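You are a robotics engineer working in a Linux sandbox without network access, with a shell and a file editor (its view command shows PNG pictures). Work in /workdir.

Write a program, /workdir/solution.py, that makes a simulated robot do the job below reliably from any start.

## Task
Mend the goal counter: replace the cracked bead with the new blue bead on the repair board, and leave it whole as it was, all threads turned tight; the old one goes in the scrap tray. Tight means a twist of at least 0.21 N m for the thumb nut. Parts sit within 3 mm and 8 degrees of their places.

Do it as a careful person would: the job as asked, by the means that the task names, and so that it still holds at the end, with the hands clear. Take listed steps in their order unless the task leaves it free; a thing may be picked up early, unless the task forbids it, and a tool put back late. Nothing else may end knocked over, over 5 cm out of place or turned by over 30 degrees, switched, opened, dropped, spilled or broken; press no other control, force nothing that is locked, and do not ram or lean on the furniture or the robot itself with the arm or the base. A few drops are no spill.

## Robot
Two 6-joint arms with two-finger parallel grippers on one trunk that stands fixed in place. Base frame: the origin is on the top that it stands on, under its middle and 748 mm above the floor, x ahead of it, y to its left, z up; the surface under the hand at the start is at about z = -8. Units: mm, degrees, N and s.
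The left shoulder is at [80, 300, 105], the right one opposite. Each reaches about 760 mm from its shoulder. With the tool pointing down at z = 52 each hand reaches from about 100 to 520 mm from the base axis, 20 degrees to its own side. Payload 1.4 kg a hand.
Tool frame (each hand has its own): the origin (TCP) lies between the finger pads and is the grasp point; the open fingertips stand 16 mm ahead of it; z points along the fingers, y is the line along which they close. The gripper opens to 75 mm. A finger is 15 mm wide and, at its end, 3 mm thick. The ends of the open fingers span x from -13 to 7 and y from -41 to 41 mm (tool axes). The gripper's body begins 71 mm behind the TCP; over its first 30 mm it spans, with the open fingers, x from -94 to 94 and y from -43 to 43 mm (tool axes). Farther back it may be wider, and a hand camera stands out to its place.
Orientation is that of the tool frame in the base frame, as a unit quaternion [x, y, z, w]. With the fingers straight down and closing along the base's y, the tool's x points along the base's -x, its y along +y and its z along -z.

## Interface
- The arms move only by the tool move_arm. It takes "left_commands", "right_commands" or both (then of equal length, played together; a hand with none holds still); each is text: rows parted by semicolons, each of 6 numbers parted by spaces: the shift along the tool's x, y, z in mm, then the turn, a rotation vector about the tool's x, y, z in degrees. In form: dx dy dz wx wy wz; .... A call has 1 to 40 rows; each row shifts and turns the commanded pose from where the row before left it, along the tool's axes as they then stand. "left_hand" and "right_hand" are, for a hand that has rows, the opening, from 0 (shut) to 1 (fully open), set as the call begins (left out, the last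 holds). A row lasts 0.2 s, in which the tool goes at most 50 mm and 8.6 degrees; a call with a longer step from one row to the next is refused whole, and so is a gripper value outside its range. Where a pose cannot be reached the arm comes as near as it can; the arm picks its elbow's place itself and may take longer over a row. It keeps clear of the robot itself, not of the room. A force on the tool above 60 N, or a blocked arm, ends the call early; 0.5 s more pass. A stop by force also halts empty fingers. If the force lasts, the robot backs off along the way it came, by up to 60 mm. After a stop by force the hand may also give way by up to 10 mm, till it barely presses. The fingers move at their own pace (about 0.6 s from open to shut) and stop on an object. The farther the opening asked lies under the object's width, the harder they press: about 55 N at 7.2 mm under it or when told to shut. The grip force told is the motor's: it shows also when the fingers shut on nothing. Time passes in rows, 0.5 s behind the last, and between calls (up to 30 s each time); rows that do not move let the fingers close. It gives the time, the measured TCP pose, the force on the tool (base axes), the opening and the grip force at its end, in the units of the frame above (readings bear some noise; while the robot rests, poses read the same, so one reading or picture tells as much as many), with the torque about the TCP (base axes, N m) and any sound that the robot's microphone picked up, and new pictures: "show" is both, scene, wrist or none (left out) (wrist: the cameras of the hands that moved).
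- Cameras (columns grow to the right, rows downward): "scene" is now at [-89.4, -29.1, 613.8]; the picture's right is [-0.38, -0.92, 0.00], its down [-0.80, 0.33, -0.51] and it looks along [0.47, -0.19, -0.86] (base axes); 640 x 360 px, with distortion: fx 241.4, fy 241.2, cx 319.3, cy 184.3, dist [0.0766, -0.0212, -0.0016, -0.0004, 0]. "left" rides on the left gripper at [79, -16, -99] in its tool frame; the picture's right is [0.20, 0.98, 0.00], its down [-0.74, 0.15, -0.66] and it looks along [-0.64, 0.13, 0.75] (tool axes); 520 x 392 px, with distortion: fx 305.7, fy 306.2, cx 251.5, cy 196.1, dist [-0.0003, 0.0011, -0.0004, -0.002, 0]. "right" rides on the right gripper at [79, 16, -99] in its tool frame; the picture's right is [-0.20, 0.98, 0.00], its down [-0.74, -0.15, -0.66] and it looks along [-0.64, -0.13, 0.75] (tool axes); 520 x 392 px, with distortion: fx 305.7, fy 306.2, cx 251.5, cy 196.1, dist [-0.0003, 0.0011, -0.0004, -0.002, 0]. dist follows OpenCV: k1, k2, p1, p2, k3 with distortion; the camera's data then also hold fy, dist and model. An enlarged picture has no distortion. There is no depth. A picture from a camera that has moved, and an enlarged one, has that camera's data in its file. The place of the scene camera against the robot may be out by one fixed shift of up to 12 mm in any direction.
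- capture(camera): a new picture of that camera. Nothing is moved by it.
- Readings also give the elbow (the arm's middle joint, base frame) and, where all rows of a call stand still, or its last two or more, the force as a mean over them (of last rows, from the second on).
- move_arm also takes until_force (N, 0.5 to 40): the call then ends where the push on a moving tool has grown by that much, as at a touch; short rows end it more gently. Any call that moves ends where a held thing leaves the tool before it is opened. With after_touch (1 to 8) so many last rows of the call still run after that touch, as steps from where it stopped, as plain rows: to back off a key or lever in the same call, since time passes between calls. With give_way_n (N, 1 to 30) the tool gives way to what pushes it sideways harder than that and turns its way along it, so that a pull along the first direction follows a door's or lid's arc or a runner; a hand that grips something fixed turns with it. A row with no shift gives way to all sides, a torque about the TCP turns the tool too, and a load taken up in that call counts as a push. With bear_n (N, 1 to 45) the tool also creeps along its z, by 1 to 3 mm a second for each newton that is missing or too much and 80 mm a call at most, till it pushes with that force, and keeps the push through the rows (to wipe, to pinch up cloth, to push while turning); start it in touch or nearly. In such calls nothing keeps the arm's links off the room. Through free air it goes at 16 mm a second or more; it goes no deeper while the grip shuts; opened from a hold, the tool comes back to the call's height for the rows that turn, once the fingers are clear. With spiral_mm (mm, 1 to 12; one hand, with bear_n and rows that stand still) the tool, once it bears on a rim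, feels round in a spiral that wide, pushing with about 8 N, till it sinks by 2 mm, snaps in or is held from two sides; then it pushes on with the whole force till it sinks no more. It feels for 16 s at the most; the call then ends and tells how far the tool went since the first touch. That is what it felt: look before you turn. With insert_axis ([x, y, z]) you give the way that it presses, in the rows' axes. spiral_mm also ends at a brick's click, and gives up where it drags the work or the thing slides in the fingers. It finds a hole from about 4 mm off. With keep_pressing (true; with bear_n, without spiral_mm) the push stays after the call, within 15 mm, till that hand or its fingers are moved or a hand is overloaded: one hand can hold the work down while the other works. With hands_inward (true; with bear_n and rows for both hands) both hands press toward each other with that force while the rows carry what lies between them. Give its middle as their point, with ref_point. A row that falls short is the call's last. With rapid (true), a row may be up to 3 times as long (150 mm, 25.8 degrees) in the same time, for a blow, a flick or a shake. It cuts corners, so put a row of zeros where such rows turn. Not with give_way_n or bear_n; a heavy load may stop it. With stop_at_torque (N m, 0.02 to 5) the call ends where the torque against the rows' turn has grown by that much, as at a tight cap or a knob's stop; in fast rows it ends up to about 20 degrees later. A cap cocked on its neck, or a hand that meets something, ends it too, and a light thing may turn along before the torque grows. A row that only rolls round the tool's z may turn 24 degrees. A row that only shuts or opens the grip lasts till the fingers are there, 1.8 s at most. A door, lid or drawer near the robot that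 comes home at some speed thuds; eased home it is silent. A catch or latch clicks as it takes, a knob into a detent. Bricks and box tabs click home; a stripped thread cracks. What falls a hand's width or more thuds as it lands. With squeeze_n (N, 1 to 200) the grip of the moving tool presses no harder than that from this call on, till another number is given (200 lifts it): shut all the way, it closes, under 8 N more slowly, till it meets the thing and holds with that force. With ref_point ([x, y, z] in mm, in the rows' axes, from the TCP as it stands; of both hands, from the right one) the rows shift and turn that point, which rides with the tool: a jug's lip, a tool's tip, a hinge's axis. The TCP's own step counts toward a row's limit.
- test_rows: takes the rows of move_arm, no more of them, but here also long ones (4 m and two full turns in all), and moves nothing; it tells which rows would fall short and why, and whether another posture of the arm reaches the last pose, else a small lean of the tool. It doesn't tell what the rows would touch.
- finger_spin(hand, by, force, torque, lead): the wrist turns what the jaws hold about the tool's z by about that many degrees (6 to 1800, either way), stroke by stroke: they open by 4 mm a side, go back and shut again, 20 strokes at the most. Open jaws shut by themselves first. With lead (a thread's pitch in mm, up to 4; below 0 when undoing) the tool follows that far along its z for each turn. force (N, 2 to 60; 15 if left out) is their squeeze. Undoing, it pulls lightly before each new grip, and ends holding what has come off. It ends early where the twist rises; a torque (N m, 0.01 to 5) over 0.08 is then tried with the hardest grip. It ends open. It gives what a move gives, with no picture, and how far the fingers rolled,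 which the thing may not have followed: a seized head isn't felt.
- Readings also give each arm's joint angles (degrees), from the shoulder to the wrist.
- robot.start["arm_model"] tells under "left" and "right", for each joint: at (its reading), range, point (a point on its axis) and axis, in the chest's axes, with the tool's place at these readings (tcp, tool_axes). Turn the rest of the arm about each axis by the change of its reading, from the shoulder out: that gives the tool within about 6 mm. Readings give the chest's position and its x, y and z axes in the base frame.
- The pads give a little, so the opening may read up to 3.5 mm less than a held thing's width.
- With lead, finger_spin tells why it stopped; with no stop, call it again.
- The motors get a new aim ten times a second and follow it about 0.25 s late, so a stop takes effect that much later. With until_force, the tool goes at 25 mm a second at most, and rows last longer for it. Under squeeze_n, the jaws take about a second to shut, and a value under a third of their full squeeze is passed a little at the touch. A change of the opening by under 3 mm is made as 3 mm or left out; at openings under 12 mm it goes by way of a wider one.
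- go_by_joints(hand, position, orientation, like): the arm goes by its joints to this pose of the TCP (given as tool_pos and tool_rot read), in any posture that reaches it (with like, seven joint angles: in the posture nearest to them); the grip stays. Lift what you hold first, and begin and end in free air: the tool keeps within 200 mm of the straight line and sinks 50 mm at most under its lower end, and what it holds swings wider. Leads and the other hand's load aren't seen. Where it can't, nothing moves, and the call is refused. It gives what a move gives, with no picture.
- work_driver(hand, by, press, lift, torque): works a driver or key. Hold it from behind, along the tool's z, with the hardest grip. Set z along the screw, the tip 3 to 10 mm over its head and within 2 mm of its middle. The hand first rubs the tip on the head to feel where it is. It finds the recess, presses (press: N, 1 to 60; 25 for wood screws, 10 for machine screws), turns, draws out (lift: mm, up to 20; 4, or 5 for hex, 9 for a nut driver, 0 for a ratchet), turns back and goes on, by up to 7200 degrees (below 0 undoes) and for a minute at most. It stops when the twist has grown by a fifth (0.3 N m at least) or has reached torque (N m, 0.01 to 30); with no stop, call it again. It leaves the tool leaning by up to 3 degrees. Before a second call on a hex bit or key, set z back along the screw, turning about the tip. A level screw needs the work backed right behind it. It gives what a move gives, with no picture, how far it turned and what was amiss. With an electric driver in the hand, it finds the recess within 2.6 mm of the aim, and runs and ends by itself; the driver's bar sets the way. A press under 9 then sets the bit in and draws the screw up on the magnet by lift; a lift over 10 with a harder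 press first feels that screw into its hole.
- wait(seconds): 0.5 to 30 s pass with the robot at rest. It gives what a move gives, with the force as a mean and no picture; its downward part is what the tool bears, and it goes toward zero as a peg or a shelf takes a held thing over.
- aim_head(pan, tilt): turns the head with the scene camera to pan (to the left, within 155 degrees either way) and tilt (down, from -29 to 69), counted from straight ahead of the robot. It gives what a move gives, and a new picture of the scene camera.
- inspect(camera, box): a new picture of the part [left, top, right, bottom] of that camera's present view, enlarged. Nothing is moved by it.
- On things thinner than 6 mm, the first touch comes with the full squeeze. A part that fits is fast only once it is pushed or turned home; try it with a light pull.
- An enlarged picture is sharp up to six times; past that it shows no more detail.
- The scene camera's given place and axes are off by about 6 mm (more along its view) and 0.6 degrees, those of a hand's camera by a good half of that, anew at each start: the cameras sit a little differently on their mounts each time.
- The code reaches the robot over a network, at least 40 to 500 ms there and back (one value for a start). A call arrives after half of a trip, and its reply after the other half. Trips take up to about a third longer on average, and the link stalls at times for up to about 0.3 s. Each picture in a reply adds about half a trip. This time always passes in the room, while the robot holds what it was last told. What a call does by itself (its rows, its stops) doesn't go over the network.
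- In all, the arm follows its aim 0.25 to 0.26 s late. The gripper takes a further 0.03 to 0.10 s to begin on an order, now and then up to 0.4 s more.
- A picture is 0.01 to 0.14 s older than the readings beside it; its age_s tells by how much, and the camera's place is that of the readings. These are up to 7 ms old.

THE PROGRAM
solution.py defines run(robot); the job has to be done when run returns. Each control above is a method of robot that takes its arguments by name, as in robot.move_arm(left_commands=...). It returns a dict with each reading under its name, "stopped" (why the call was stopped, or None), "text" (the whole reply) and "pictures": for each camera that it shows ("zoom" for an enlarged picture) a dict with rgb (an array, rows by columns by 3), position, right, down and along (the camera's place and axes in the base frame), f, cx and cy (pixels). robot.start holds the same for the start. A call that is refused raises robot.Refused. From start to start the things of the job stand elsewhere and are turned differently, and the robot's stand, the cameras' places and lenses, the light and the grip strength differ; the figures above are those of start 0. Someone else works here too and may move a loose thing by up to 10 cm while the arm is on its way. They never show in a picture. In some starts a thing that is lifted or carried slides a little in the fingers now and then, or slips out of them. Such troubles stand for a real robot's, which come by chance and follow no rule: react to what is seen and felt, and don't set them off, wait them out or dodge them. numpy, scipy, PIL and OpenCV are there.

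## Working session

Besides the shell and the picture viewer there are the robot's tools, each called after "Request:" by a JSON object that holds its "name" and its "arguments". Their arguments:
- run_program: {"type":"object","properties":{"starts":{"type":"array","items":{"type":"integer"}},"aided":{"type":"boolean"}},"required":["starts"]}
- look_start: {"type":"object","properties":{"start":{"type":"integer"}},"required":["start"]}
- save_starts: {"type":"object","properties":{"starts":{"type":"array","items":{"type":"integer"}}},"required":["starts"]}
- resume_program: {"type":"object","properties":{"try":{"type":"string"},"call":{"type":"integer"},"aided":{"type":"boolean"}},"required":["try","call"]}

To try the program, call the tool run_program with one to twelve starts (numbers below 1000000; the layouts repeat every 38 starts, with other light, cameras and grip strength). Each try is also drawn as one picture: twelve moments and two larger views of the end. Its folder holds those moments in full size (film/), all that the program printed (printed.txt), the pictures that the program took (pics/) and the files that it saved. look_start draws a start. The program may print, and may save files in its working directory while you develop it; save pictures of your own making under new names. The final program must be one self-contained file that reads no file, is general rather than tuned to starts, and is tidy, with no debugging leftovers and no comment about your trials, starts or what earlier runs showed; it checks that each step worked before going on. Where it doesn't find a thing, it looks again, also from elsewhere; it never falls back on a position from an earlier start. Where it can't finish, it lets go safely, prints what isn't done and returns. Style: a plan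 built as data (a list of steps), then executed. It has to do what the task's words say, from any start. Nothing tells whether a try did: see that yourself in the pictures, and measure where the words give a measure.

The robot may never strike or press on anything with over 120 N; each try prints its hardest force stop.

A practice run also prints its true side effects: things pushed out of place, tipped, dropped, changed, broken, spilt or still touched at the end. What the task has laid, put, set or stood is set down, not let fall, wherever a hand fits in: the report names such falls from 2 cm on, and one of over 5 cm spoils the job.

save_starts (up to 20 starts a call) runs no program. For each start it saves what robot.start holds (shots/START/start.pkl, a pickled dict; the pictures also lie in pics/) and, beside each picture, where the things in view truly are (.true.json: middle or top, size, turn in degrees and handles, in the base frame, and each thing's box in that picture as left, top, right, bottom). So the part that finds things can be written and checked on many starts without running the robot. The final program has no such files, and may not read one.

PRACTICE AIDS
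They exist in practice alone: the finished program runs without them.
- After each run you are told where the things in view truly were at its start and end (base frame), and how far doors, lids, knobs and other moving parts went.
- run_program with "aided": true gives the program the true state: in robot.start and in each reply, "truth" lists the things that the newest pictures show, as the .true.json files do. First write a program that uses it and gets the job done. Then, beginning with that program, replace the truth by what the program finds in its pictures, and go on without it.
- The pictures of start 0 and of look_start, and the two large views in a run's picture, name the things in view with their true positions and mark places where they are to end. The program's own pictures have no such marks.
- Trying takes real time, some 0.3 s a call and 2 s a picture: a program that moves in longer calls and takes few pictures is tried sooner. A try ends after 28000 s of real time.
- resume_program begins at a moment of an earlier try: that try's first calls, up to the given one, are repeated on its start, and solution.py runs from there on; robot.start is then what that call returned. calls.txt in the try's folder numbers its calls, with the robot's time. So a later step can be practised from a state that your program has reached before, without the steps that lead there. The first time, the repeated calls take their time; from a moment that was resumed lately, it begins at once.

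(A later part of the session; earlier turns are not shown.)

```bash
cd /workdir && cat src/e_hand.py src/f_bench.py
```

```text
# ---------------------------------------------------------------- the working hand

class Hand:
    """The working arm and its camera, in the board frame.

    A Kalman filter learns from every look at the counter: the board's pose, the zero errors of the
    joints, their passing errors, the gripper's seat on the wrist, and the size of the things.
    """

    BOARD, ZERO, PASSING, SEAT, SCALE = np.s_[0:6], np.s_[6:12], np.s_[12:18], np.s_[18:24], 24
    PASSING_ERROR = np.array([0.07, 0.05, 0.05, 0.08, 0.08, 0.15])
    FIRST_DOUBT = np.diag(np.r_[13, 13, 9, 0.5, 0.5, 2.5, 1.5, 1, 1, 3, 2, 2, PASSING_ERROR, 1, 1, 1.5, 0.3, 0.3, 0.3, 0.03] ** 2)

    def __init__(self, arm, board, scale):
        self.arm, self.robot, self.board, self.scale = arm, arm.robot, board, scale
        self.zero, self.passing, self.seat = np.zeros(6), np.zeros(6), np.eye(4)
        self.doubt, self.seen_from = self.FIRST_DOUBT, arm.q
        self.mount, self.fingers_seen = arm.told_mount, False

    def at(self, q):
        return inv(self.board) @ self.arm.chain.forward(q + self.zero + self.passing) @ self.seat

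    @property
    def tool(self):
        return self.at(self.arm.q - self.arm.lag)

    def joints(self, T, q=None):
        """The joint readings that put the tool at T; None where it can't be had."""
        error = self.zero + self.passing
        q = self.arm.chain.inverse(self.board @ T @ inv(self.seat), (self.arm.q if q is None else q) + error)
        return None if q is None or self.arm.chain.spare(q - error) < 3.5 else q - error

    def joints_tipped(self, T, q=None):
        """As joints, but with the fingers tipped outward as far as the wrist demands."""
        across = turn([0, 0, self.outward(T[:3, 3])]) @ [0, -1, 0]
        for angle in (0, 1, 2, 4, 6, 9, 12, 16, 20, 25, 30, 36, 42):
            found = self.joints(pose(turn(angle * across) @ T[:3, :3], T[:3, 3]), q)
            if found is not None:
                return found
        return None

    @property
    def foot(self):
        return apply(inv(self.board), self.arm.chain.points[0])

    def outward(self, point):
        return bearing(np.array(point[:2]) - self.foot[:2])

    # seeing

    def lose_board(self):
        """The board may have been moved on the table."""
        self.doubt = self.doubt + np.diag(np.r_[12, 12, 0.5, 0, 0, 3, np.zeros(19)] ** 2)

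    def start_over(self, board):
        self.board, self.doubt = board, self.FIRST_DOUBT

    def find_fingers(self):
        """Measure where the camera sits against the fingertips."""
        side = self.arm.side
        view = View(self.robot.capture(camera=side)["pictures"][side])
        fit = view.fit_widely(finger_outline(self.arm.width), inv(self.arm.told_mount), np.diag([3, 3, 3, 0.2, 0.2, 0.2]))
        if fit.quality > 0.45:
            self.mount, self.fingers_seen = inv(fit.T), True

    def look(self, points=None):
        """A picture of the hand's camera, enlarged to the given points."""
        side, camera = self.arm.side, self.tool @ self.mount
        if points is None:
            view = View(self.robot.capture(camera=side)["pictures"][side])
        else:
            box = self.arm.full_view.frame(apply(inv(camera), points), 0.25)
            view = View(self.robot.inspect(camera=side, box=box)["pictures"]["zoom"])
        view.T, view.screens = camera, [(gripper(self.arm.width), inv(self.mount), 1.0)]
        return view

    def locate(self, view, shape):
        """Fit a shape that stands at the origin, and learn from it if it fits."""
        kept = np.exp(-abs(self.arm.q - self.seen_from).sum() / 30 - 0.1)
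        fade = np.r_[np.ones(12), [kept] * 6, np.ones(7)]
        drift = np.r_[0.2, 0.2, 0.03, 0.02, 0.02, 0.3, np.zeros(19)]
        drift[self.PASSING] = self.PASSING_ERROR * np.sqrt(1 - kept ** 2)
        self.doubt = self.doubt * np.outer(fade, fade) + np.diag(drift ** 2)
        self.passing, self.seen_from = kept * self.passing, self.arm.q
        tool, root = self.tool, np.linalg.cholesky(self.doubt)
        view.T = tool @ self.mount
        by_joints = -carry_steps(tool) @ self.arm.chain.jacobian(self.arm.q + self.zero)[1]
        effect = np.c_[np.eye(6), by_joints, by_joints, -carry_steps(tool), np.r_[view.T[:3, 3], 0, 0, 0]]
        slack = effect @ root
        fit = (view.fit_widely if np.linalg.norm(slack[:3]) > 5 else view.fit)(shape, inv(view.T), slack)
        if fit.quality < 0.15 or fit.count < 60:
            return False
        change = root @ fit.ways
        self.board, self.seat = self.board @ step(change[self.BOARD]), self.seat @ step(change[self.SEAT])
        self.zero, self.passing = self.zero + change[self.ZERO], self.passing + change[self.PASSING]
        self.scale *= 1 + change[self.SCALE]
        self.doubt = root @ np.linalg.solve(np.eye(25) + 0.25 * fit.weight, root.T) + np.diag((0.03 * change) ** 2)
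        view.T = self.tool @ self.mount
        return True

    # moving

    def trace(self, poses):
        path = [self.arm.q]
        for T in poses:
            path.append(self.joints_tipped(T, path[-1]))
            if path[-1] is None:
                raise Trouble("the arm can't get there")
        path = np.array(path[1:])
        return path + self.arm.BACKLASH * np.sign(np.diff(np.vstack([self.arm.q - self.arm.lag, path]), axis=0))

    def glide(self, goal, pace=10, free=True, rest=4):
        """Go straight to a pose, at about pace mm a row."""
        start = self.tool
        gap = step_of(inv(start) @ goal)
        length = np.hypot(np.linalg.norm(gap[:3]), 4 * np.linalg.norm(gap[3:])) / pace
        self.arm.follow(self.trace([blend(start, goal, t) for t in eased(length)]), free, rest)
        if free and np.linalg.norm((self.tool - goal)[:3, 3]) > 11:
            raise Trouble("something holds the hand up")

    def lift(self, height, **options):
        self.glide(shift(z=height) @ self.tool, **options)

    def wiggle(self, goal, radius, sway):
        """Circle level round a pose and sway round the rod, pressing down lightly at first, then harder."""
        t = np.linspace(0, 1, 29)[1:]
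        circle = radius * np.minimum(0.3 + t, 6 * (1 - t)) * np.exp(8j * np.pi * t)
        poses = [shift(c.real, c.imag) @ spin(yaw) @ goal for c, yaw in zip(circle, sway * np.sin(5 * np.pi * t))]
        self.arm.follow(self.trace(poses), free=False, rest=2, press=0.3 + 3 * t ** 1.5)

    def trim(self, goal, within, tries=8):
        """Nudge a few joints at a time, till the fingertips are within so many mm (level, upright) of goal."""
        allowed, extra = np.array([within[0], within[0], within[1], 1.2, 1.2, 1.0]), np.zeros(6)
        for _ in range(tries):
            tool = self.tool
            to_tip = carry_steps(shift(*-apply(tool, (0, 0, 12))) @ tool) / allowed[:, None]
            gap = to_tip @ step_of(inv(tool) @ goal)
            if max(np.hypot(*gap[:2]), *abs(gap[2:])) < 1:
                return True
            J, before, choices = to_tip @ self.arm.chain.jacobian(self.arm.q + self.zero)[1], self.arm.q, []
            for used in list(product((0, 1), repeat=6))[1:]:
                change = np.linalg.lstsq(J * used, gap, rcond=None)[0] * used
                choices.append((((gap - J @ change) ** 2).sum() + ((0.07 * J * used) ** 2).sum(), change))
            change = min(choices, key=lambda choice: choice[0])[1]
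            way = np.sign(change)
            change += way * (self.arm.BACKLASH + extra) - abs(way) * self.arm.lag
            self.arm.follow([before + change])
            extra = np.where(way * (self.arm.q - before) < 0.04, extra + 0.1 * abs(way), 0)
        return False


# ---------------------------------------------------------------- the things on the bench

class Part:
    """A part of the counter.

    where is rod (rise above its seat), board or tray (T in the board frame), hand (T in the tool frame) or lost.
    tipped is how it lies at T: 0 the right way up, 90 on its rim, 180 upside down.
    """

    def __init__(self, name, kind, paint, seat=None):
        self.name, self.kind, self.paint, self.seat = name, kind, paint, seat
        self.where, self.rise, self.T = "lost" if seat is None else "rod", 0.0, None
        self.tipped, self.span, self.missed_at = 0, kind.width, []

    def lose(self):
        """The part is to be looked for elsewhere than where it was thought to lie."""
        self.where = "lost"
        self.missed_at.append(apply(self.T, (0, self.kind.middle, self.kind.height / 2)))


# Whether a colour may be that paint, beside the colour of the ground round it.
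PAINTS = {
    "blue": lambda own, ground: blueness(own) > 0.2,
    "faded": lambda own, ground: own[..., 2] > 0.8 * own[..., 0],
    "white": lambda own, ground: (blueness(own) < 0.2) & (own[..., 2] > 1.15 * ground[..., 2]),
    "black": lambda own, ground: (blueness(own) < 0.2) & (own[..., 0] < 0.7 * ground[..., 0]),
    "brass": lambda own, ground: own[..., 2] < 0.65 * own[..., 0],
}


class Bench:
    """What is known of the things, and the looks that keep it true."""

    def __init__(self, robot):
        self.robot, self.hand, self.head, self.scene_view, self.tray = robot, None, None, None, None
        self.arms = [Arm(robot, side) for side in ("left", "right")]
        self.beads = [Part("blue bead", BEAD, "blue", STACK_FOOT + BUMPER.height + i * BEAD.height) for i in range(5)]
        self.nut, self.new_bead, self.cracked = Part("thumb nut", NUT, "brass", NUT_SEAT), Part("new bead", BEAD, "blue"), None
        self.parts = [Part("lower bumper", BUMPER, "black", STACK_FOOT), *self.beads,
                      Part("bumper", BUMPER, "black", self.beads[-1].seat + BEAD.height),
                      Part("end bracket", BRACKET, "black", ROD_TOP), self.nut, self.new_bead]

    @property
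    def scale(self):
        return self.hand.scale if self.hand else 1.0

    @property
    def held(self):
        return next((part for part in self.parts if part.where == "hand"), None)

    def lie(self, part, tipped):
        """The pose of a tipped part over the spot where it lies."""
        half = self.scale * part.kind.height / 2
        centre = self.scale * part.kind.width / 2 if tipped == 90 else half
        return pose(turn([tipped, 0, 0]), (0, 0, centre)) @ shift(z=-half)

    def shape(self, part, tipped=None):
        return Shape().add(part.kind.shape, self.scale, self.lie(part, part.tipped if tipped is None else tipped))

    def place(self, part):
        if part.where == "rod":
            return shift(z=part.seat * self.scale + part.rise)
        return self.hand.tool @ part.T if part.where == "hand" else part.T

    def middle(self, part, T=None):
        centre = self.scale * np.array([0, part.kind.middle, part.kind.height / 2])
        return apply(self.place(part) if T is None else T, centre)

    def floor(self, point):
        """The height of what a loose part lies on at that point."""
        x, y = point[:2] / self.scale
        if abs(x) < 38 and abs(y - 8) < 44:
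            return NEST_TOP * self.scale
        in_tray = self.tray is not None and abs(apply(inv(self.tray), point)[:2]).max() < TRAY_HALF
        return TRAY_FLOOR * in_tray + TABLE * self.scale * (abs(x) > 230 or abs(y) > 150)

    def ledge(self, part):
        """The height under the stud's top at which a part can catch on its way down the rod."""
        return self.scale * (PIN_TOP if part.kind is BRACKET else ROD_TOP)

    def counter(self, but=None):
        shape = Shape().add(FRAME, self.scale)
        for part in self.parts:
            if part.where == "rod" and part is not but:
                shape.add(part.kind.shape, self.scale, self.place(part))
        return shape

    def fixtures(self, but=None):
        return self.counter(but).add(NEST, self.scale).add(PEGS, self.scale)

    def obstacles(self, but=None):
        """Points on everything that the hand has to keep clear of."""
        shape = self.fixtures(but)
        if self.tray is not None:
            shape.add(TRAY, 1.04, self.tray)
        for part in self.parts:
            if part.where in ("board", "tray") and part is not but:
                shape.add(self.shape(part), T=part.T)
        points = shape.edges(np.array([0, -1000.0, 0]))[0]
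        return points[np.unique(points // 5, axis=0, return_index=True)[1]]

    # the head's camera

    def head_zoom(self, points):
        """An enlarged picture round points that are given in the camera's frame."""
        box = self.scene_view.frame(points, 1 / 6)
        return View(self.robot.inspect(camera="scene", box=box)["pictures"]["zoom"])

    def find_counter(self):
        """Try the counter's shape on the blue spots in view, and put the nearer arm to work."""
        for pan in (None, 30, -25, 5, 55):
            reply = self.robot.capture(camera="scene") if pan is None else self.robot.aim_head(pan=pan, tilt=52)
            view = self.scene_view = View(reply["pictures"]["scene"])
            eye, blue = view.T[:3, 3], cv2.GaussianBlur(blueness(view.rgb), (0, 0), 2)
            rays = [view.T[:3, :3] @ view.ray(uv)
                    for uv in peaks(blue - cv2.GaussianBlur(blue, (0, 0), 7).clip(-0.1), 25, 0.1)]
            spots = [(eye + ray * (60 - eye[2]) / ray[2]) * [1, 1, 0] for ray in rays if ray[2] < 0]
            for spot in [p for p in spots if 100 < p[0] < 550 and abs(p[1]) < 700][:5]:
                zoom = self.head_zoom(apply(inv(view.T), spot + block((-70, 70), (-70, 70), (0, 170))))
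                guesses = [(inv(zoom.T) @ pose(turn([0, 0, yaw]), eye + (spot - eye) / size), np.zeros(6))
                           for yaw in range(-180, 1, 12) for size in (0.94, 1, 1.06)]
                fit = zoom.fit_best(self.fixtures(), guesses, np.diag([15, 15, 15, 0.4, 0.4, 5]))
                if fit.quality > 0.22 and fit.count > 200:
                    return self.take_board(zoom.T, fit.T)
        raise Trouble("the counter is not to be seen")

    def take_board(self, camera, seen):
        """The board lies about level with the robot's foot, which tells its size from its distance."""
        self.head = inv(pose(seen[:3, :3], seen[:3, 3] / self.scale))
        if self.hand:
            self.hand.start_over(camera @ seen)
            return
        scale = (4 - camera[2, 3]) / (camera[2, :3] @ seen[:3, 3])
        board = camera @ pose(seen[:3, :3], scale * seen[:3, 3])
        arm = min(self.arms, key=lambda arm: np.linalg.norm(arm.chain.points[0] - apply(board, (-40, 0, 0))))
        self.hand = Hand(arm, board, scale)

    def arms_shape(self):
        """Both arms as rough solids in the base frame."""
        shape = Shape()
        for arm in self.arms:
            tool, joints, _ = arm.chain.links(arm.q)
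            shape.add(gripper_and_camera(arm.width, arm.told_mount), T=tool)
            for a, b in zip(joints, joints[1:]):
                shape.solid(np.vstack([a + 25 * CUBE, b + 25 * CUBE]))
        return shape

    def head_views(self):
        """Enlarged pictures that cover the board and the table round it."""
        camera = pose(self.head[:3, :3], self.scale * self.head[:3, 3])
        for x, y in ((-130, -40), (130, -40), (-130, 130), (130, 130), (-130, -210), (130, -210), (-350, 0), (350, 0)):
            view = self.head_zoom(apply(inv(camera), block((x - 120, x + 120), (y - 95, y + 95), (0,))))
            view.T, view.screens = camera, [(self.arms_shape(), inv(view.T), 10)]
            yield view

    # the hand's camera

    def look(self, points=None):
        view = self.hand.look(points)
        if self.held:
            self.see_held(view)
        return view

    def see_held(self, view):
        """Measure how the part sits in the fingers; from then on it hides what lies behind it."""
        part, mount, shape = self.held, self.hand.mount, self.shape(self.held)
        slack = np.diag([0.5, 1.5, 1.5, 3, 0.5, 0.5 if part.kind is BRACKET else 0])
        if part.span > part.kind.width:
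            slack = slack[[1, 0, 2, 4, 3, 5]]
        fit = view.behind(self.counter(), inv(view.T), 0).fit(shape, inv(mount) @ part.T, slack)
        if fit.quality > 0.15:
            part.T = mount @ fit.T
        view.screens.append((shape, inv(mount) @ part.T, 1.0))

    def see_counter(self, lowest=0.0, but=None):
        """Look at the counter from that height up, and set the hand's whereabouts by it."""
        foot = block((-40, 40), (-38, 54), (0, 20)) if lowest == 0 else block((-20, 20), (-20, 37), (lowest,))
        view = self.look(self.scale * np.vstack([foot, block((-22, 22), (-20, 37), (190 if self.held else 165,))]))
        if not self.get_bearings(view, but):
            self.hand.lose_board()
            view = self.look()
            if not self.get_bearings(view, but):
                self.head = None
                raise Trouble("the counter is not as it should be")
        return view

    def see_lean(self):
        """The counter stands loosely in its nest; if it has rocked to another stand, it has to be found anew."""
        view, shape = self.look(self.scale * block((-30, 30), (-28, 45), (10, 165))), self.counter()
        upright = view.fit(shape, inv(view.T), np.diag([0.7, 0.7, 0.7, 0.1, 0.1, 1]))
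        rocked = view.fit_widely(shape, inv(view.T), np.diag([1.5, 1.5, 1.5, 1.8, 1.8, 1.5]))
        moved = apply(view.T @ rocked.T, (0, 0, STUD_TOP))[:2]
        if rocked.quality > upright.quality - 0.02 and np.linalg.norm(moved) > 3.5:
            self.head = None
            raise Trouble("the counter has shifted in its nest")

    def get_bearings(self, view, but=None):
        """Set the hand's whereabouts by what the view shows of the board and the counter, but for one part."""
        rest = view if but is None else view.behind(self.shape(but), inv(view.T) @ self.place(but), 1.5)
        found = self.hand.locate(rest, self.fixtures(but).add(BOARD, self.scale))
        view.T = self.hand.tool @ self.hand.mount
        return found

    def see_on_rod(self, view, part, caught=False):
        """Measure how high a part sits over its seat; caught, if it may have stuck on its ledge."""
        view, shape = view.behind(self.counter(part), inv(view.T), -0.3), self.shape(part)
        fit = view.fit(shape, inv(view.T) @ self.place(part), np.diag([0.3, 0.3, 1.2, 0.3, 0.3, 0.5]))
        if caught:
            high = view.fit(shape, inv(view.T) @ shift(z=self.ledge(part)), np.diag([1.5, 1.5, 1, 4, 4, 3]))
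            fit = high if high.quality > max(0.3, fit.quality) and high.count > 40 else fit
        if fit.quality > 0.15:
            part.rise = (view.T @ fit.T)[2, 3] - part.seat * self.scale
        return fit.quality > 0.15

    def frame_lift(self, z, risen):
        """How far the counter has come up out of its nest along with a part that was taken at height z."""
        view = self.look(block((-24, 24), (-22, 40), (z - 45, max(z + 35, 140))))
        guesses = [(inv(view.T) @ shift(z=share * risen), np.zeros(6)) for share in (0, 0.5, 1)]
        fit = view.fit_best(self.counter(), guesses, np.diag([0.7, 0.7, 1.5, 0.4, 0.4, 0.5]))
        return (view.T @ fit.T)[2, 3]

    def fit_lying(self, view, part, T, slack):
        """Fit a loose part near T in each way that it may lie; gives the best fit, and how that is tipped."""
        T = inv(view.T) @ shift(z=self.floor(self.middle(part, T)) - T[2, 3]) @ level(T)
        sliding, turning = (np.diag([slack, slack, 1.0, 0.3, 0.3, yaw]) for yaw in (0, 4))
        first = view.fit_widely(self.shape(part, 0), T, turning if part.kind is BRACKET else sliding, 8)
        if part.kind is BRACKET:
            others = [(0, turning, [first.T @ spin(180, (0, self.scale * y, 0)) for y in (BRACKET.middle, PIN_Y / 2)])]
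        else:
            others = [(90, turning, [T @ spin(yaw) for yaw in range(0, 360, 15)])]
        if part.kind is NUT:
            others.append((180, sliding, [T, first.T]))
        fits = [(view.fit_best(self.shape(part, tipped), [(guess, np.zeros(6)) for guess in guesses], ways), tipped)
                for tipped, ways, guesses in others]
        return max([(first, 0), *fits], key=lambda item: item[0].quality + 0.03 * (item[0] is first))

    def see_lying(self, part, slack):
        """Measure anew where a loose part lies, within a few times slack of where it was."""
        view = self.look()
        self.get_bearings(view)
        view = view.behind(self.fixtures(), inv(view.T), 1)
        fit, tipped = self.fit_lying(view, part, part.T, slack)
        if fit.quality < 0.2 or self.painted(view, part, fit.T) < 0.35:
            part.lose()
            self.spot_part(view, part)
            raise Trouble("the %s is not where it was" % part.name)
        part.T, part.tipped, part.missed_at = view.T @ fit.T, tipped, []

    # looking for things

    def painted(self, view, part, T):
        """The share of a part that has its colour: of its top or, as that may glare, of its lower half."""
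        kind, angles = part.kind, np.arange(16) * np.pi / 8
        oval = np.c_[kind.width / 2 * np.cos(angles), kind.length / 2 * np.sin(angles), 0 * angles]
        top, low, ground = (view.colours(apply(T, self.scale * (size * oval + [0, kind.middle, share * kind.height])))
                            for size, share in ((0.75, 0.85), (0.75, 0.4), (2.0, 0)))
        return max(PAINTS[part.paint](own, np.median(ground, axis=0)).mean() for own in (top, low))

    def ground(self, view, z):
        """The view as a map from above, 3 mm a cell: the cells' places, their colours, and which are seen."""
        places = np.dstack([*np.meshgrid(np.arange(-480, 480, 3.0), np.arange(-330, 220, 3.0)), np.full((184, 320), z)])
        points = apply(inv(view.T), places)
        return places, view.colours(points), view.shows(points.reshape(-1, 3)).reshape(places.shape[:2])

    def spot_part(self, view, part):
        """Try a lost part's shape on the patches that stand out from the ground."""
        view = view.behind(self.fixtures(), inv(view.T), 1)
        places, colours, seen = self.ground(view, 0.6 * part.kind.height)
        seen &= (places[..., 1] < 170) & (np.linalg.norm(places - view.T[:3, 3], axis=2) < 4.5 * view.T[2, 3])
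        if not seen.any():
            return False
        colours[~seen] = np.median(colours[seen], axis=0)
        ground = cv2.medianBlur(colours.astype(np.uint8), 41)
        odd = np.linalg.norm(colours - ground, axis=2).clip(0, 60) * (seen & PAINTS[part.paint](colours, ground))
        size = part.kind.width / 9
        odd = cv2.GaussianBlur(odd, (0, 0), size) - cv2.GaussianBlur(odd, (0, 0), 2.5 * size)
        others = [self.middle(other) for other in self.parts if other.where in ("board", "tray")] + part.missed_at
        yaws, found = range(0, 360, 15) if part.kind is BRACKET else [0], []
        for column, row in peaks(odd * seen, 9, 2)[:8 if part.kind is BRACKET else 24]:
            place = places[row, column]
            sight = place - view.T[:3, 3]
            spot = place * [1, 1, 0] + sight / sight[2] * self.floor(place)
            guesses = [(inv(view.T) @ pose(turn([0, 0, yaw]), spot) @ shift(y=-part.kind.middle), np.zeros(6)) for yaw in yaws]
            fit = view.fit_best(self.shape(part, 0), guesses, np.diag([6, 6, 1.5, 0.3, 0.3, 6 * (len(yaws) > 1)]))
            if fit.quality < 0.1 or self.painted(view, part, fit.T) < 0.35:
                continue
            fit, tipped = self.fit_lying(view, part, view.T @ fit.T, 5)
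            apart = all(np.linalg.norm(self.middle(part, view.T @ fit.T) - other) > 18 for other in others)
            clear = fit.quality > (0.42 if part.kind is BRACKET else 0.28) and fit.count > 55
            if clear and apart and self.painted(view, part, fit.T) > 0.6:
                found.append((fit, tipped))
        if found:
            fit, part.tipped = max(found, key=lambda item: item[0].quality)
            part.where, part.T = "board", view.T @ fit.T
        return bool(found)

    def spot_tray(self, view, least=0.52):
        """The tray is a square that is red both at the board's height and at its rim's, with no red round it."""
        view = view.behind(self.fixtures(), inv(view.T), 1)
        maps = [self.ground(view, z) for z in (1, TRAY_RIM - 1)]
        red = np.min([seen * np.sign(redness(colours) - 0.2) for _, colours, seen in maps], axis=0)
        cells, found = 3.0 * np.dstack(np.meshgrid(*[np.arange(-32, 33)] * 2)), []
        for yaw in range(0, 90, 5):
            out = abs(cells @ turn([0, 0, yaw])[:2, :2]).max(2) - TRAY_HALF
            square, border = out < 0, abs(out - 12) < 6
            score = cv2.filter2D(red, -1, square / square.sum()) - cv2.filter2D(red.clip(0), -1, border / border.sum())
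            found.append((score.max(), yaw, *maps[0][0][np.unravel_index(score.argmax(), score.shape)][:2]))
        score, yaw, x, y = max(found)
        if score > least:
            self.tray = shift(x, y) @ spin(yaw)
        return score > least
```

```bash
cd /workdir && cat src/g_planner.py && sed -n 1,300p src/h_job.py
```

```text
# ---------------------------------------------------------------- where the hand can go

class Planner:
    """Finds poses and ways that keep the hand clear of the things, the leaflet and the robot."""

    def __init__(self, bench, opening, but=None):
        self.bench, self.hand, self.points = bench, bench.hand, bench.obstacles(but)
        self.lens, self.body = apply(self.hand.mount, (0, 0, -12)), gripper_and_camera(opening, self.hand.mount)

    def room(self, q, load=None):
        """The least gap between the hand, with its load, and anything else."""
        tool = self.hand.at(q)
        local = apply(inv(tool), self.points)
        gaps = [(faces[:, :3] @ local.T + faces[:, 3:]).max(0).min() for faces in self.body.solids + (load or [])]
        flange, (_, shoulder, elbow, *_), _ = self.hand.arm.chain.links(q)
        lens, corners = apply(flange, self.lens), apply(tool, block((-94, 100), (-60, 60), (-70,)))
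        to_board = min(apply(tool, self.lens)[2] - 28, *corners[:2, 2])
        to_arm = min(segment_gap(lens, shoulder * [1, 1, 0], shoulder) - 80, segment_gap(lens, shoulder, elbow) - 75)
        to_leaflet = (160 + 0.3 * corners[:, 2] - corners[:, 1]).min()
        return min(*gaps, to_board, to_arm, to_leaflet)

    def best(self, options, least, ample):
        """Of options (cost, poses, answer), the answer whose poses are all in reach, cheap and roomy."""
        arm, queue = self.hand.arm, sorted((option[0], index, []) for index, option in enumerate(options))
        while queue:
            cost, index, path = heapq.heappop(queue)
            _, poses, answer = options[index]
            if path:
                if arm.clears_itself([*np.linspace(arm.q, path[0], 8)[1:-1], *path], len(path)):
                    return answer
                continue
            q, room = None, ample
            for T in poses:
                q = self.hand.joints(T, q)
                room = -np.inf if q is None or arm.chain.spare(q) < 5.5 else min(room, self.room(q))
                if room < least:
                    break
                path.append(q)
            else:
                heapq.heappush(queue, (cost + ample - room, index, path))
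        return None

    def route(self, goal):
        """Joint readings, one a row, that lead to a pose: directly, or over the things."""
        hand, held, end = self.hand, self.bench.held, self.hand.joints(goal)
        if end is None:
            raise Trouble("the arm can't get there")
        load = Shape().add(held.kind.shape, hand.scale, held.T).solids if held else None
        enough, routes = min(14, self.room(hand.arm.q, load) - 1, self.room(end, load) - 1), []
        for wider, height in product((0, 0.35), (0, 80, 130, STUD_TOP * hand.scale + 40, STUD_TOP * hand.scale + 80)):
            vias = [hand.joints_tipped(shift(*wider * T[:2, 3], height - T[2, 3]) @ T)
                    for T in (hand.tool, goal) if T[2, 3] < height - 5]
            stops = np.array([hand.arm.q, *(q for q in vias if q is not None), end])
            gaps = [step_of(inv(hand.at(a)) @ hand.at(b)) for a, b in zip(stops, stops[1:])]
            way = np.cumsum([0] + [max(np.linalg.norm(gap[:3]) / 36, np.linalg.norm(gap[3:]) / 7, 0.01) for gap in gaps])
            fine, rows = (np.array([np.interp(shares * way[-1], way, joint) for joint in stops.T]).T
                          for shares in (np.linspace(0, 1, int(3 * way[-1]) + 3), eased(way[-1])))
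            room = min(self.room(q, load) for q in fine)
            if room >= min(enough, 4):
                routes.append((hand.arm.clears_itself(rows, max(1, len(rows) - 3)), room, rows))
                if routes[-1][0] and room >= enough:
                    break
        if not routes:
            raise Trouble("there is no free way")
        return max(routes, key=lambda route: route[:2])[2]


# ---------------------------------------------------------------- the skills

HOVER = 30.0
TIPPING_TILT = 44
LIGHT_SQUEEZE = 9
# Bearing down on the nut (N) keeps the light board from turning along with it.
BEAR_DOWN = 4.0
# Readings of twist hold the wrist's friction, so these lie well over the 0.21 N m that the nut needs.
TWIST_WANTED, TWIST_ENOUGH = 0.46, 0.3


class Job:
    """The skills that the plan calls. Each may be called again after a Trouble, and goes on from what is so."""

    def __init__(self, robot):
        self.bench, self.shunned = Bench(robot), []

    @property
    def hand(self):
        return self.bench.hand

    @property
    def arm(self):
        return self.hand.arm

    @property
    def top(self):
        return STUD_TOP * self.bench.scale

    def opening(self, part):
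        return part.span * self.bench.scale + 12

    def feel(self, part):
        """The shut fingers tell whether the part is between them."""
        if self.arm.width < 0.55 * part.kind.width:
            part.where = "lost"
            raise Trouble("the fingers missed the %s" % part.name)

    def hold(self, part, T):
        self.feel(part)
        part.where, part.T, self.arm.load_width = "hand", inv(self.hand.tool) @ T, 0.55 * part.kind.width

    def pinch(self, part, T, tilt, around=0):
        """The tool's pose that pinches a part at T, coming from its -y side or from so many degrees around."""
        R = attitude(90, tilt)
        corners = FINGER_CORNERS @ R.T
        back = corners[0, 1] + 2.2 if tilt > 15 else corners[:, 1].mean()
        height = {0: part.kind.pinch, 90: part.kind.width / 2 * self.bench.scale - 6, 180: 1.8}[part.tipped]
        return (T @ shift(y=part.kind.middle * self.bench.scale) @ spin(around)
                @ pose(R, (0, -back, height - corners[:, 2].min())))

    def travel(self, goal, opening=None):
        self.arm.anchor(after_rows=150)
        self.arm.follow(Planner(self.bench, opening or self.arm.width).route(goal), opening=opening)
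        self.hand.trim(goal, (3.5, 5), 2)

    # getting to know the bench

    def raise_arms(self):
        for arm in self.bench.arms:
            if arm.read_pose[2, 3] < 240:
                arm.rise()

    def find_counter(self):
        self.bench.find_counter()

    def stand_back(self, aside=0):
        """Hold the hand high and near its foot, out of the head's view."""
        foot = self.arm.chain.points[0]
        yaw = aside * np.sign(foot[1])
        self.travel(inv(self.hand.board) @ pose(attitude(yaw, 40), (*(foot + turn([0, 0, yaw]) @ [260, 0, 0])[:2], 290)))

    def face(self, point, aside, back, height):
        """Go where the hand's camera sees a point; aside turns that place round the point."""
        options = []
        for more, nearer, tilt in product((0, 20, -20, 40, -40), (0, 25, 50, 75), (12, 20, 27, 34)):
            yaw = self.hand.outward(point) + aside + more
            T = pose(attitude(yaw, tilt), point + turn([0, 0, yaw]) @ [nearer - back, 0, height])
            options.append((abs(more) / 10 + nearer / 10 + tilt / 5, [T], T))
        goal = Planner(self.bench, FULL_OPENING).best(options, 15, 20)
        if goal is not None:
            self.travel(goal, None if self.bench.held else FULL_OPENING)
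        return goal is not None

    def learn_hand(self):
        """Look at the counter from several sides, which tells where the hand truly is."""
        hand, looks = self.hand, 0
        for aside, back, height in ((0, 85, 225), (45, 50, 205), (-45, 50, 205), (-20, 85, 110), (25, 85, 130)):
            if self.face(np.zeros(3), aside, back, height):
                if not hand.fingers_seen:
                    hand.find_fingers()
                if looks:
                    self.bench.see_counter()
                if looks or hand.fingers_seen and self.bench.get_bearings(self.bench.look()):
                    looks += 1
        if looks < 3:
            raise Trouble("the hand's camera doesn't make out the counter")

    def read_beads(self):
        """Tell the white bead and the cracked one, which is faded and has dark lines, from the sound blue ones."""
        bench = self.bench
        view = bench.see_counter()
        facing = np.radians(bearing(view.T[:3, 3]) + np.linspace(-60, 60, 40))
        blues = []
        for bead in bench.beads:
            wall = [(13 * np.cos(a), 13 * np.sin(a), bead.seat + z) for a in facing for z in range(4, 11)]
            blues.append(blueness(view.colours(apply(inv(view.T), bench.scale * np.array(wall)))).mean())
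        white, cracked, sound = np.argsort(blues)[:3]
        if blues[sound] - blues[cracked] < 0.05:
            self.face(np.zeros(3), 0, 85, 120)
            raise Trouble("the cracked bead doesn't stand out")
        bench.beads[white].name, bench.beads[white].paint = "white bead", "white"
        bench.cracked = bench.beads[cracked]
        bench.cracked.name, bench.cracked.paint = "cracked bead", "faded"
        bench.new_bead.seat = bench.cracked.seat

    def views(self):
        """Ever more views of the board: by the head, with the arm here and there, then by the hand."""
        yield from islice(self.bench.head_views(), 2)
        for aside in (-35, 40):
            self.stand_back(aside)
            yield from self.bench.head_views()
        for x, y in product((-160, -70, 150), (-110, -20, 80)):
            if self.face(np.array([x, y, 0.0]), 0, 40, 110):
                yield self.bench.look()

    def find(self, part):
        if part.where == "lost" and not any(self.bench.spot_part(view, part) for view in self.views()):
            part.missed_at = []
            raise Trouble("the %s is nowhere to be seen" % part.name)

    def find_tray(self):
        if not any(map(self.bench.spot_tray, self.views())):
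            raise Trouble("the scrap tray is nowhere to be seen")

    # loose parts

    def choose_pinch(self, part):
        """The tilt, side and opening with which to take a loose part; best is a grip that can put it on the rod."""
        outward = self.hand.outward(self.bench.middle(part)) - bearing(part.T[:3, 1])
        liked = 40 if part.seat < 66 else 32
        tilts = [(tilt, abs(tilt - liked) / 4 + 25 * (tilt < 20)) for tilt in (40, 36, 32, 28, 24, 12, 0, -10, -20)]
        if part.tipped:
            tilts.append((TIPPING_TILT, -30))
        if part.tipped == 90:
            grips = [(part.kind.width, [(0, 0), (180, 60)])]
        elif part.kind is BRACKET:
            grips = [(part.kind.width, [(0, 0), (180, 60)]), (part.kind.length, [(90, 0), (-90, 0)])]
        else:
            grips = [(part.kind.width, [(outward + aside, abs(aside) / 15) for aside in range(-110, 111, 10)])]
        for (narrower, least), (part.span, sides) in product(((0, 1), (5, -1), (5, -4)), grips):
            options, opening = [], self.opening(part) - narrower
            for (around, cost), (tilt, more) in product(sides, tilts):
                T = self.pinch(part, level(part.T), tilt, around)
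                options.append((cost + more, [T, shift(z=HOVER) @ T], (tilt, around, opening)))
            choice = Planner(self.bench, opening, part).best(options, least, 10)
            if choice:
                return choice
        part.lose()
        raise Trouble("the hand can't get at the %s" % part.name)

    def pick_up(self, part):
        bench, hand = self.bench, self.hand
        self.find(part)
        for _ in range(4):
            was, (tilt, around, opening) = bench.middle(part), self.choose_pinch(part)
            self.travel(shift(z=HOVER) @ self.pinch(part, level(part.T), tilt, around), opening)
            bench.see_lying(part, 4)
            if np.linalg.norm((bench.middle(part) - was)[:2]) < 3:
                break
        goal = self.pinch(part, level(part.T), tilt, around)
        hand.glide(goal, pace=8)
        hand.trim(goal, (1.4, 1.0), 5)
        self.arm.grip(part.kind.squeeze)
        self.hold(part, level(part.T) @ spin(0 if part.kind is BRACKET or part.tipped == 90 else around))
        hand.lift(HOVER, rest=1)

    def feel_for_clinging(self, part, in_hand):
        """A part may cling to one finger; shutting the fingers in the air tells, and takes hold of it again."""
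        self.arm.grip(part.kind.squeeze)
        if self.arm.width > 0.55 * part.kind.width:
            self.hold(part, self.hand.tool @ in_hand)
            raise Trouble("the %s clings to a finger" % part.name)

    def set_down(self, part, spots, floor, lean_cost):
        """Bring the held part over the best of the spots (cost, place); gives its pose when it is down."""
        options, middle = [], self.bench.middle(part, np.eye(4))
        upward = np.sign(inv(part.T)[1, 2] + 0.2)
        for (cost, spot), aside, lean in product(spots, range(-125, 126, 25), (0, 6) if part.tipped else (0, 7, 14, 21)):
            lower_edge = part.kind.width * 0.4 * np.sin(np.radians(lean))
            T = (shift(*spot, floor + lower_edge) @ spin(self.hand.outward(spot) + aside - 90)
                 @ pose(turn([-upward * lean, 0, 0])) @ shift(y=-middle[1]))
            tool = T @ inv(part.T)
            if abs(wrap(yaw_tilt(tool)[0] - self.hand.outward(spot))) < 105:
                options.append((cost + abs(aside) / 8 + lean * lean_cost, [tool, shift(z=HOVER) @ tool], T))
        T = Planner(self.bench, self.opening(part)).best(options, 5, 18)
        if T is None:
            raise Trouble("there is no place to set the %s down" % part.name)
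        self.travel(shift(z=HOVER) @ T @ inv(part.T))
        return T

    def let_down(self, part, T, where):
        """Lower the part till it bears, let go, and see that it lies there."""
        self.hand.glide(shift(z=-3) @ T @ inv(part.T), pace=7, free=False, rest=3)
        down, in_hand = self.bench.place(part), part.T
        if down[2, 3] > T[2, 3] + 5:
            self.shunned.append(T[:3, 3])
            raise Trouble("something is in the way of the %s" % part.name)
        self.arm.open(self.opening(part))
        part.where, part.T = where, level(down)
        self.hand.lift(HOVER)
        try:
            self.bench.see_lying(part, 3)
        except Trouble:
            self.feel_for_clinging(part, in_hand)
            raise

    def park(self, part):
        """Set the held part down on the board, where there is room and it is easy to take again."""
        bench, spots = self.bench, []
        tray_floor = apply(bench.tray, block((-25, 0, 25), (-25, 0, 25), (0,)))
        taken = np.vstack([bench.obstacles(), tray_floor, *self.shunned])[:, :2]
        others = np.array([bench.middle(other)[:2] for other in bench.parts if other.where in ("board", "rod")])
        for spot in bench.scale * block(range(-190, 191, 10), range(-110, 111, 10), (0,))[:, :2]:
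            gap = np.linalg.norm(taken - spot, axis=1).min() - (part.kind.width / 2 + 1.5 * part.kind.middle)
            apart, reach = np.linalg.norm(others - spot, axis=1).min(), np.linalg.norm(spot - self.hand.foot[:2])
            cramped = max(0, 16 - gap) + max(0, 58 - apart) / 2 + max(0, 200 - reach) / 5 + max(0, 30 - gap) / 5
            shaded = max(0, 140 - np.linalg.norm(spot - [0, 110])) / (8 if part.kind is BRACKET else 60)
            if gap > 7 and 160 < reach < 480:
                spots.append((np.hypot(*spot) / 40 + abs(reach - 310) / 25 + cramped + shaded, spot))
        T = self.set_down(part, sorted(spots, key=lambda spot: spot[0])[:150], 0, 10)
        bench.get_bearings(bench.look())
        self.let_down(part, T, "board")

    def tip_over(self, part):
        """Set a tipped part down a quarter turn nearer to upright, or else where a better grip can be had."""
        if inv(part.T)[1, 2] > np.sin(np.radians(TIPPING_TILT - 5)):
            part.T = part.T @ self.bench.lie(part, part.tipped) @ inv(self.bench.lie(part, part.tipped - 90))
            part.tipped -= 90
        self.park(part)

    def fetch(self, part):
        """Get a part into the hand, the right way up."""
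        if part.where == "rod":
            (self.unscrew if part.kind is NUT else self.draw_off)(part)
        for _ in range(6):
            if part.where != "hand":
                self.pick_up(part)
            if not part.tipped:
                return
            self.tip_over(part)
        raise Trouble("the %s doesn't come to lie the right way up" % part.name)

    def set_aside(self, part):
        self.fetch(part)
        self.park(part)

    def scrap(self, part):
        bench, seen_by_head = self.bench, False
        self.fetch(part)
        for _ in range(4):
            was = bench.tray[:2, 3]
            T = self.set_down(part, [(0, was)], TRAY_FLOOR, 0.5)
            view = bench.look()
            bench.get_bearings(view)
            if not bench.spot_tray(view, 0.4) and not seen_by_head:
                self.hand.lift(60)
                self.find_tray()
                seen_by_head = np.linalg.norm(bench.tray[:2, 3] - was) < 12
            elif np.linalg.norm(bench.tray[:2, 3] - was) < 12:
                return self.let_down(part, T, "tray")
        raise Trouble("the scrap tray is not where it seemed")

    # parts on the rod

    def comes_off(self, part):
        """Lift the held part off the rod by stages. If the light counter comes along, set it back."""
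        bench, hand = self.bench, self.hand
        start, z = hand.tool, bench.place(part)[2, 3]
        for height in (10, 18):
            hand.glide(shift(z=height) @ start, pace=3, free=False)
            risen = hand.tool[2, 3] - start[2, 3]
            if bench.frame_lift(z, risen) > max(2.5, 0.6 * risen):
                break
            if risen > 7:
                hand.glide(shift(z=self.top + 22 - z) @ start, pace=8)
                return True
        hand.glide(shift(z=-1) @ start, pace=3, free=False)
        part.where, part.rise = "rod", z - part.seat * bench.scale
        return False

    def draw_off(self, part):
        bench, hand, options, part.span = self.bench, self.hand, [], part.kind.width
        over = self.top + 16 - bench.place(part)[2, 3]
        for aside, tilt in product((0,) if part.kind is BRACKET else range(-40, 41, 8), range(28, 49, 4)):
            T = self.pinch(part, bench.place(part) @ spin(aside), tilt)
            options.append((abs(aside) / 16 + tilt / 5, [shift(z=z) @ T for z in (0, over / 2, over + 8)], (aside, tilt)))
        choice = Planner(bench, self.opening(part), part).best(options, 0, 4)
        if choice is None:
            raise Trouble("the hand can't get at the %s" % part.name)
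```

```bash
cd /workdir && sed -n 300,540p src/h_job.py; cat src/i_plan.py; cat mk.sh; cat dev/o_near.py
```

```text
            raise Trouble("the hand can't get at the %s" % part.name)
        aside, tilt = choice
        self.travel(self.pinch(part, shift(z=over) @ bench.place(part) @ spin(aside), tilt), self.opening(part))
        self.check_on_rod(part, caught=True)
        hand.glide(self.pinch(part, bench.place(part) @ spin(aside), tilt))
        self.check_on_rod(part, part.seat - 50)
        seated = bench.place(part) @ spin(aside)
        hand.trim(self.pinch(part, seated, tilt), (1.0, 0.9))
        self.arm.grip(part.kind.squeeze)
        self.hold(part, seated)
        if not self.comes_off(part):
            raise Trouble("the %s sticks" % part.name)

    def check_on_rod(self, part, lowest=0.0, caught=False):
        return self.bench.see_on_rod(self.bench.see_counter(lowest, part), part, caught)

    def way_down(self, part, rest):
        """The held part's turn on the rod, and how far short of its rest the hand has to let it go."""
        options = []
        for aside, short in product((0,) if part.kind is BRACKET else range(-56, 57, 8), (0, 3, 6, 9, 12)):
            heights = (rest + short, (rest + self.top) / 2, self.top + 22)
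            options.append((abs(aside) / 16 + short / 2, [shift(z=z) @ spin(aside) @ inv(part.T) for z in heights], (aside, short)))
        return Planner(self.bench, self.opening(part)).best(options, 0, 4)

    def pass_ledge(self, part, ledge, over_it):
        """Lower the held part past a ledge; where it catches, wiggle it in ever wider circles. Rubber needs a push."""
        self.hand.glide(shift(z=-7) @ over_it, pace=4, free=False, rest=2)
        for radius, push in ((1.6, 4), (2.6, 9), (4, 14), (0, 0)):
            if self.bench.place(part)[2, 3] < ledge - 3.5 - (part.kind is BUMPER):
                return
            if radius:
                self.hand.wiggle(shift(z=-push * (part.kind is BUMPER)) @ over_it, radius, radius * (part.kind is BRACKET))
        raise Trouble("the %s doesn't go on" % part.name)

    def thread_on(self, part):
        """Bring a part's bore over the stud and carry it down the rod; tells whether it went all the way."""
        bench, hand = self.bench, self.hand
        self.fetch(part)
        part.rise = THREAD_TURNS * PITCH * bench.scale * (part.kind is NUT)
        rest = part.seat * bench.scale + part.rise
        choice = self.way_down(part, rest)
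        if choice is None:
            self.park(part)
            raise Trouble("the %s has to be taken another way" % part.name)
        aside, short = choice

        def at(z):
            return shift(z=z) @ spin(aside) @ inv(part.T)

        self.travel(at(self.top + 20))
        bench.see_counter(60)
        hand.glide(at(self.top + 6), pace=5)
        bench.see_counter(95)
        hand.trim(at(self.top + 4), (1.2, 2) if part.kind in (BEAD, BUMPER) else (0.5, 1.5))
        for ledge in (self.top, bench.ledge(part)):
            if ledge > rest:
                self.pass_ledge(part, ledge, at(ledge))
        hand.glide(at(rest + short - 0.5), pace=8, free=False, rest=2)
        down = bench.place(part)[2, 3] < rest + short + 4
        part.where = "rod"
        return down

    def leave_rod(self):
        self.hand.lift(self.top + 28 - self.hand.tool[2, 3])

    def put_on(self, part):
        felt = self.thread_on(part)
        self.arm.open(self.opening(part))
        seen = self.check_on_rod(part, part.seat - 50)
        self.leave_rod()
        self.feel_for_clinging(part, part.T)
        if part.rise > 1.5 or not (seen or felt):
            raise Trouble("the %s doesn't sit home" % part.name)

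    # the thumb nut

    def nut_pose(self, nut, yaw):
        return self.pinch(nut, self.bench.place(nut) @ spin(yaw - 90), 30)

    def reach_round(self, nut):
        """Put the open fingers round the nut; gives the bearings between which the hand can swing."""
        planner, outward, ends = Planner(self.bench, self.opening(nut), nut), self.hand.outward((0, 0)), []
        for way in (-1, 1):
            reach = 0
            while reach < 75:
                T = self.nut_pose(nut, outward + way * (reach + 5))
                if not planner.best([(0, [T, shift(z=self.top + 24 - T[2, 3] + 14) @ T], True)], 0, 0):
                    break
                reach += 5
            ends.append(outward + way * reach)
        if ends[1] - ends[0] < 30:
            raise Trouble("the hand can't swing round the nut")
        yaw = np.clip(outward + wrap(yaw_tilt(self.hand.tool)[0] - outward), *ends)
        if np.linalg.norm((self.hand.tool - self.nut_pose(nut, yaw))[:3, 3]) > 10:
            self.travel(shift(z=HOVER) @ self.nut_pose(nut, yaw), self.opening(nut))
        else:
            self.arm.open(self.opening(nut))
        self.check_on_rod(nut, 80)
        self.hand.glide(self.nut_pose(nut, yaw), pace=8)
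        return ends

    def swing(self, nut, end, climb=0.0, **options):
        """Go round the nut to a bearing, climbing by so many mm."""
        start = end + wrap(yaw_tilt(self.hand.tool)[0] - end)
        poses = [shift(z=t * climb) @ self.nut_pose(nut, start + t * (end - start)) for t in eased(abs(end - start) / 7.8)]
        self.arm.follow(self.hand.trace(poses), fingers_first=True, **options)

    def stroke(self, nut, start, end, squeeze):
        self.swing(nut, start, opening=self.opening(nut), rest=3)
        self.arm.anchor(after_rows=200)
        self.hand.trim(self.nut_pose(nut, start), (1.8, 1.5), 3)
        climb = (end - start) / 360 * PITCH * self.bench.scale
        self.swing(nut, end, climb, opening=0, squeeze_n=squeeze, free=False, rest=2)
        self.feel(nut)
        nut.rise = max(0.0, nut.rise + climb)

    def grip_hard(self, nut, way):
        """Take the nut with the hardest grip; gives by how many degrees the hand can turn it that way."""
        ends = self.reach_round(nut)
        start = np.clip(np.mean(ends) - 40 * way, *ends)
        self.swing(nut, start)
        self.hand.trim(self.nut_pose(nut, start), (0.9, 1.2))
        self.arm.grip(FULL_SQUEEZE)
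        self.feel(nut)
        return abs(ends[way > 0] - start)

    def loosen(self, nut):
        angles = np.arange(0, min(self.grip_hard(nut, 1), 50), 4)
        self.arm.follow(self.hand.trace([spin(angle) @ self.hand.tool for angle in angles]), free=False, press=BEAR_DOWN)
        self.arm.open(self.opening(nut) + 12)
        self.leave_rod()
        self.face(np.zeros(3), 0, 85, 160)
        self.bench.see_lean()

    def unscrew(self, nut):
        low, high = self.reach_round(nut)
        thread = THREAD_TURNS * PITCH * self.bench.scale
        for count in range(1, int(16 * 360 / (high - low))):
            self.stroke(nut, low, high, FULL_SQUEEZE)
            if nut.rise > thread + 0.3:
                nut.rise = thread
                self.hold(nut, self.bench.place(nut) @ spin(high - 90))
                if self.comes_off(nut):
                    return
                nut.rise = thread - 0.2
            elif count % 4 == 0 and nut.rise < thread - 0.5:
                self.check_on_rod(nut, 80)
        raise Trouble("the nut doesn't come off")

    def screw_on(self, nut):
        """Run the nut down with a grip so light that it slips when the nut seats."""
        if nut.where != "rod":
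            self.thread_on(nut)
        low, high = self.reach_round(nut)
        for count in range(1, int(12 * 360 / (high - low))):
            try:
                self.stroke(nut, high, low, LIGHT_SQUEEZE)
                seated = nut.rise < 0.1
            except Slip:
                self.arm.open(self.opening(nut))
                seated = True
            if seated or count % 4 == 2:
                self.check_on_rod(nut, 80)
                if nut.rise < (0.8 if seated else 0.0):
                    return
        raise Trouble("the nut doesn't run down")

    def twist(self):
        """The nut's torque against tightening, as the mean of two readings."""
        readings = []
        for _ in range(2):
            self.arm.take(self.arm.robot.wait(seconds=0.5))
            moment = self.arm.read("moment") @ self.hand.board[:3, :3]
            force = self.arm.read("contact_force") @ self.hand.board[:3, :3]
            readings.append((moment + np.cross(self.hand.tool[:3, 3] / 1000, force))[2])
        return np.mean(readings)

    def tighten(self, nut):
        """Turn on by small steps, till the twist is what is wanted, or has been enough for four steps."""
        for _ in range(8):
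            angles = np.arange(6, min(self.grip_hard(nut, -1), 85), 6)
            held, twists = self.hand.tool, []
            for angle in angles:
                self.arm.follow(self.hand.trace([spin(-angle) @ held]), free=False, rest=0, press=BEAR_DOWN)
                twists.append(self.twist())
                if twists[-1] > TWIST_WANTED or sum(twist > TWIST_ENOUGH for twist in twists) == 4:
                    self.arm.open(self.opening(nut))
                    return self.leave_rod()
        raise Trouble("the nut doesn't get tight")

    # after a trouble, and at the end

    def regroup(self):
        """Take note of a part that has left the fingers, and get the hand into free air."""
        bench, hand, part = self.bench, self.hand, self.bench.held
        if hand is None:
            return
        off_rod = np.hypot(*hand.tool[:2, 3])
        at_rod = off_rod < 25
        if part and not self.arm.load_width:
            part.where = "rod" if at_rod or off_rod < 50 and hand.tool[2, 3] > self.top else "lost"
        elif part and at_rod and bench.place(part)[2, 3] < self.top - 3:
            self.comes_off(part)
        if self.arm.shut and not bench.held:
            self.arm.open(max(self.arm.width + 14, self.opening(part or bench.nut)))
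        clear = self.top + 36 if at_rod else 45
        if hand.tool[2, 3] < clear - 5:
            hand.lift(clear - hand.tool[2, 3])
        if bench.head is None:
            self.stand_back()
            bench.find_counter()
            self.learn_hand()

    def check_counter(self):
        self.face(np.zeros(3), 0, 85, 140)
        view = self.bench.see_counter()
        for part in self.bench.parts:
            if part.where == "rod" and part.seat >= self.bench.new_bead.seat:
                if not self.bench.see_on_rod(view, part) or abs(part.rise) > 1.5:
                    raise Trouble("the %s doesn't look home" % part.name)

    def let_go(self):
        if self.bench.held:
            self.park(self.bench.held)

    def give_up(self):
        for action in [self.regroup, self.let_go] * 3 + [self.stand_back] if self.hand else []:
            try:
                action()
            except (Trouble, self.bench.robot.Refused) as trouble:
                print("While letting go: %s." % trouble)


# ---------------------------------------------------------------- the plan

Step = namedtuple("Step", "title skill parts", defaults=[()])
ATTEMPTS = 8


def survey_plan(bench):
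    return [Step("raise the arms", Job.raise_arms),
            Step("find the counter", Job.find_counter),
            Step("learn where the hand is", Job.learn_hand),
            Step("tell the beads apart", Job.read_beads),
            Step("stand back", Job.stand_back),
            Step("find the scrap tray", Job.find_tray),
            Step("find the new bead", Job.find, [bench.new_bead])]


def repair_plan(bench):
    nut = bench.nut
    above = [part for part in bench.parts if part.seat > bench.cracked.seat and part is not nut]
    return [Step("loosen the thumb nut", Job.loosen, [nut]),
            Step("take off the thumb nut", Job.set_aside, [nut]),
            *(Step("take off the " + part.name, Job.set_aside, [part]) for part in reversed(above)),
            Step("put the cracked bead in the scrap tray", Job.scrap, [bench.cracked]),
            *(Step("put on the " + part.name, Job.put_on, [part]) for part in [bench.new_bead, *above]),
            Step("run the thumb nut down", Job.screw_on, [nut]),
            Step("tighten the thumb nut", Job.tighten, [nut]),
            Step("look the counter over", Job.check_counter),
            Step("take the hand away", Job.stand_back)]


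def execute(job, plan):
    """Do the steps in order, each till it has worked; tells whether all did."""
    for index, todo in enumerate(plan):
        for attempt in range(ATTEMPTS):
            try:
                if attempt:
                    job.regroup()
                todo.skill(job, *todo.parts)
                break
            except (Trouble, job.bench.robot.Refused) as trouble:
                print("Trying to %s: %s." % (todo.title, trouble))
        else:
            job.give_up()
            print("Not done: %s." % "; ".join(left.title for left in plan[index:]))
            return False
    return True


def run(robot):
    job = Job(robot)
    if not execute(job, survey_plan(job.bench)):
        print("The counter is not mended.")
    elif execute(job, repair_plan(job.bench)):
        print("The counter is mended.")
#!/bin/bash
# mk.sh [override files]: development build; mk.sh final: the clean program
cd /workdir
if [ "$1" = final ]; then cat src/*.py > solution.py; else cat src/*.py "$@" dev/rec.py dev/hooks.py > solution.py; fi
python3 -m py_compile solution.py


def run(robot):
    job = Job(robot); be = job.bench
    execute(job, survey_plan(be)); part = be.new_bead; hand, arm = job.hand, job.arm
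    print('reach %.0f' % np.hypot(*(be.middle(part) - hand.foot)[:2]), apply(hand.board, be.middle(part)), arm.chain.limits.round().tolist())
    pl = Planner(be, job.opening(part), part); out = hand.outward(be.middle(part)) - bearing(part.T[:3, 1]); why = {}
    with open('probe.txt', 'w') as f:
      for tilt in (40, 32, 24, 12, 0, -10, -20):
        line = []
        for aside in range(-140, 141, 20):
            T = job.pinch(part, level(part.T), tilt, out + aside); q = hand.joints(T)
            if q is None: line.append('   -   '); continue
            ok = ''
            for arm.berth in (0, 5):
                if arm.clears_itself([*np.linspace(arm.q, q, 8)[1:]], 1): ok += '+'
                else:
                    t = robot.last['text']; t = t[t.rfind(': ') + 2:][:60]; ok += why.setdefault(t, chr(97 + len(why))); break
            line.append('%4.0f%-3s' % (pl.room(q), ok))
        print('%3d' % tilt, *line, file=f)
      print(why, file=f)
    arm.berth = 5
    execute(job, [Step('take', Job.set_aside, [part]), Step('back', Job.stand_back)])
```

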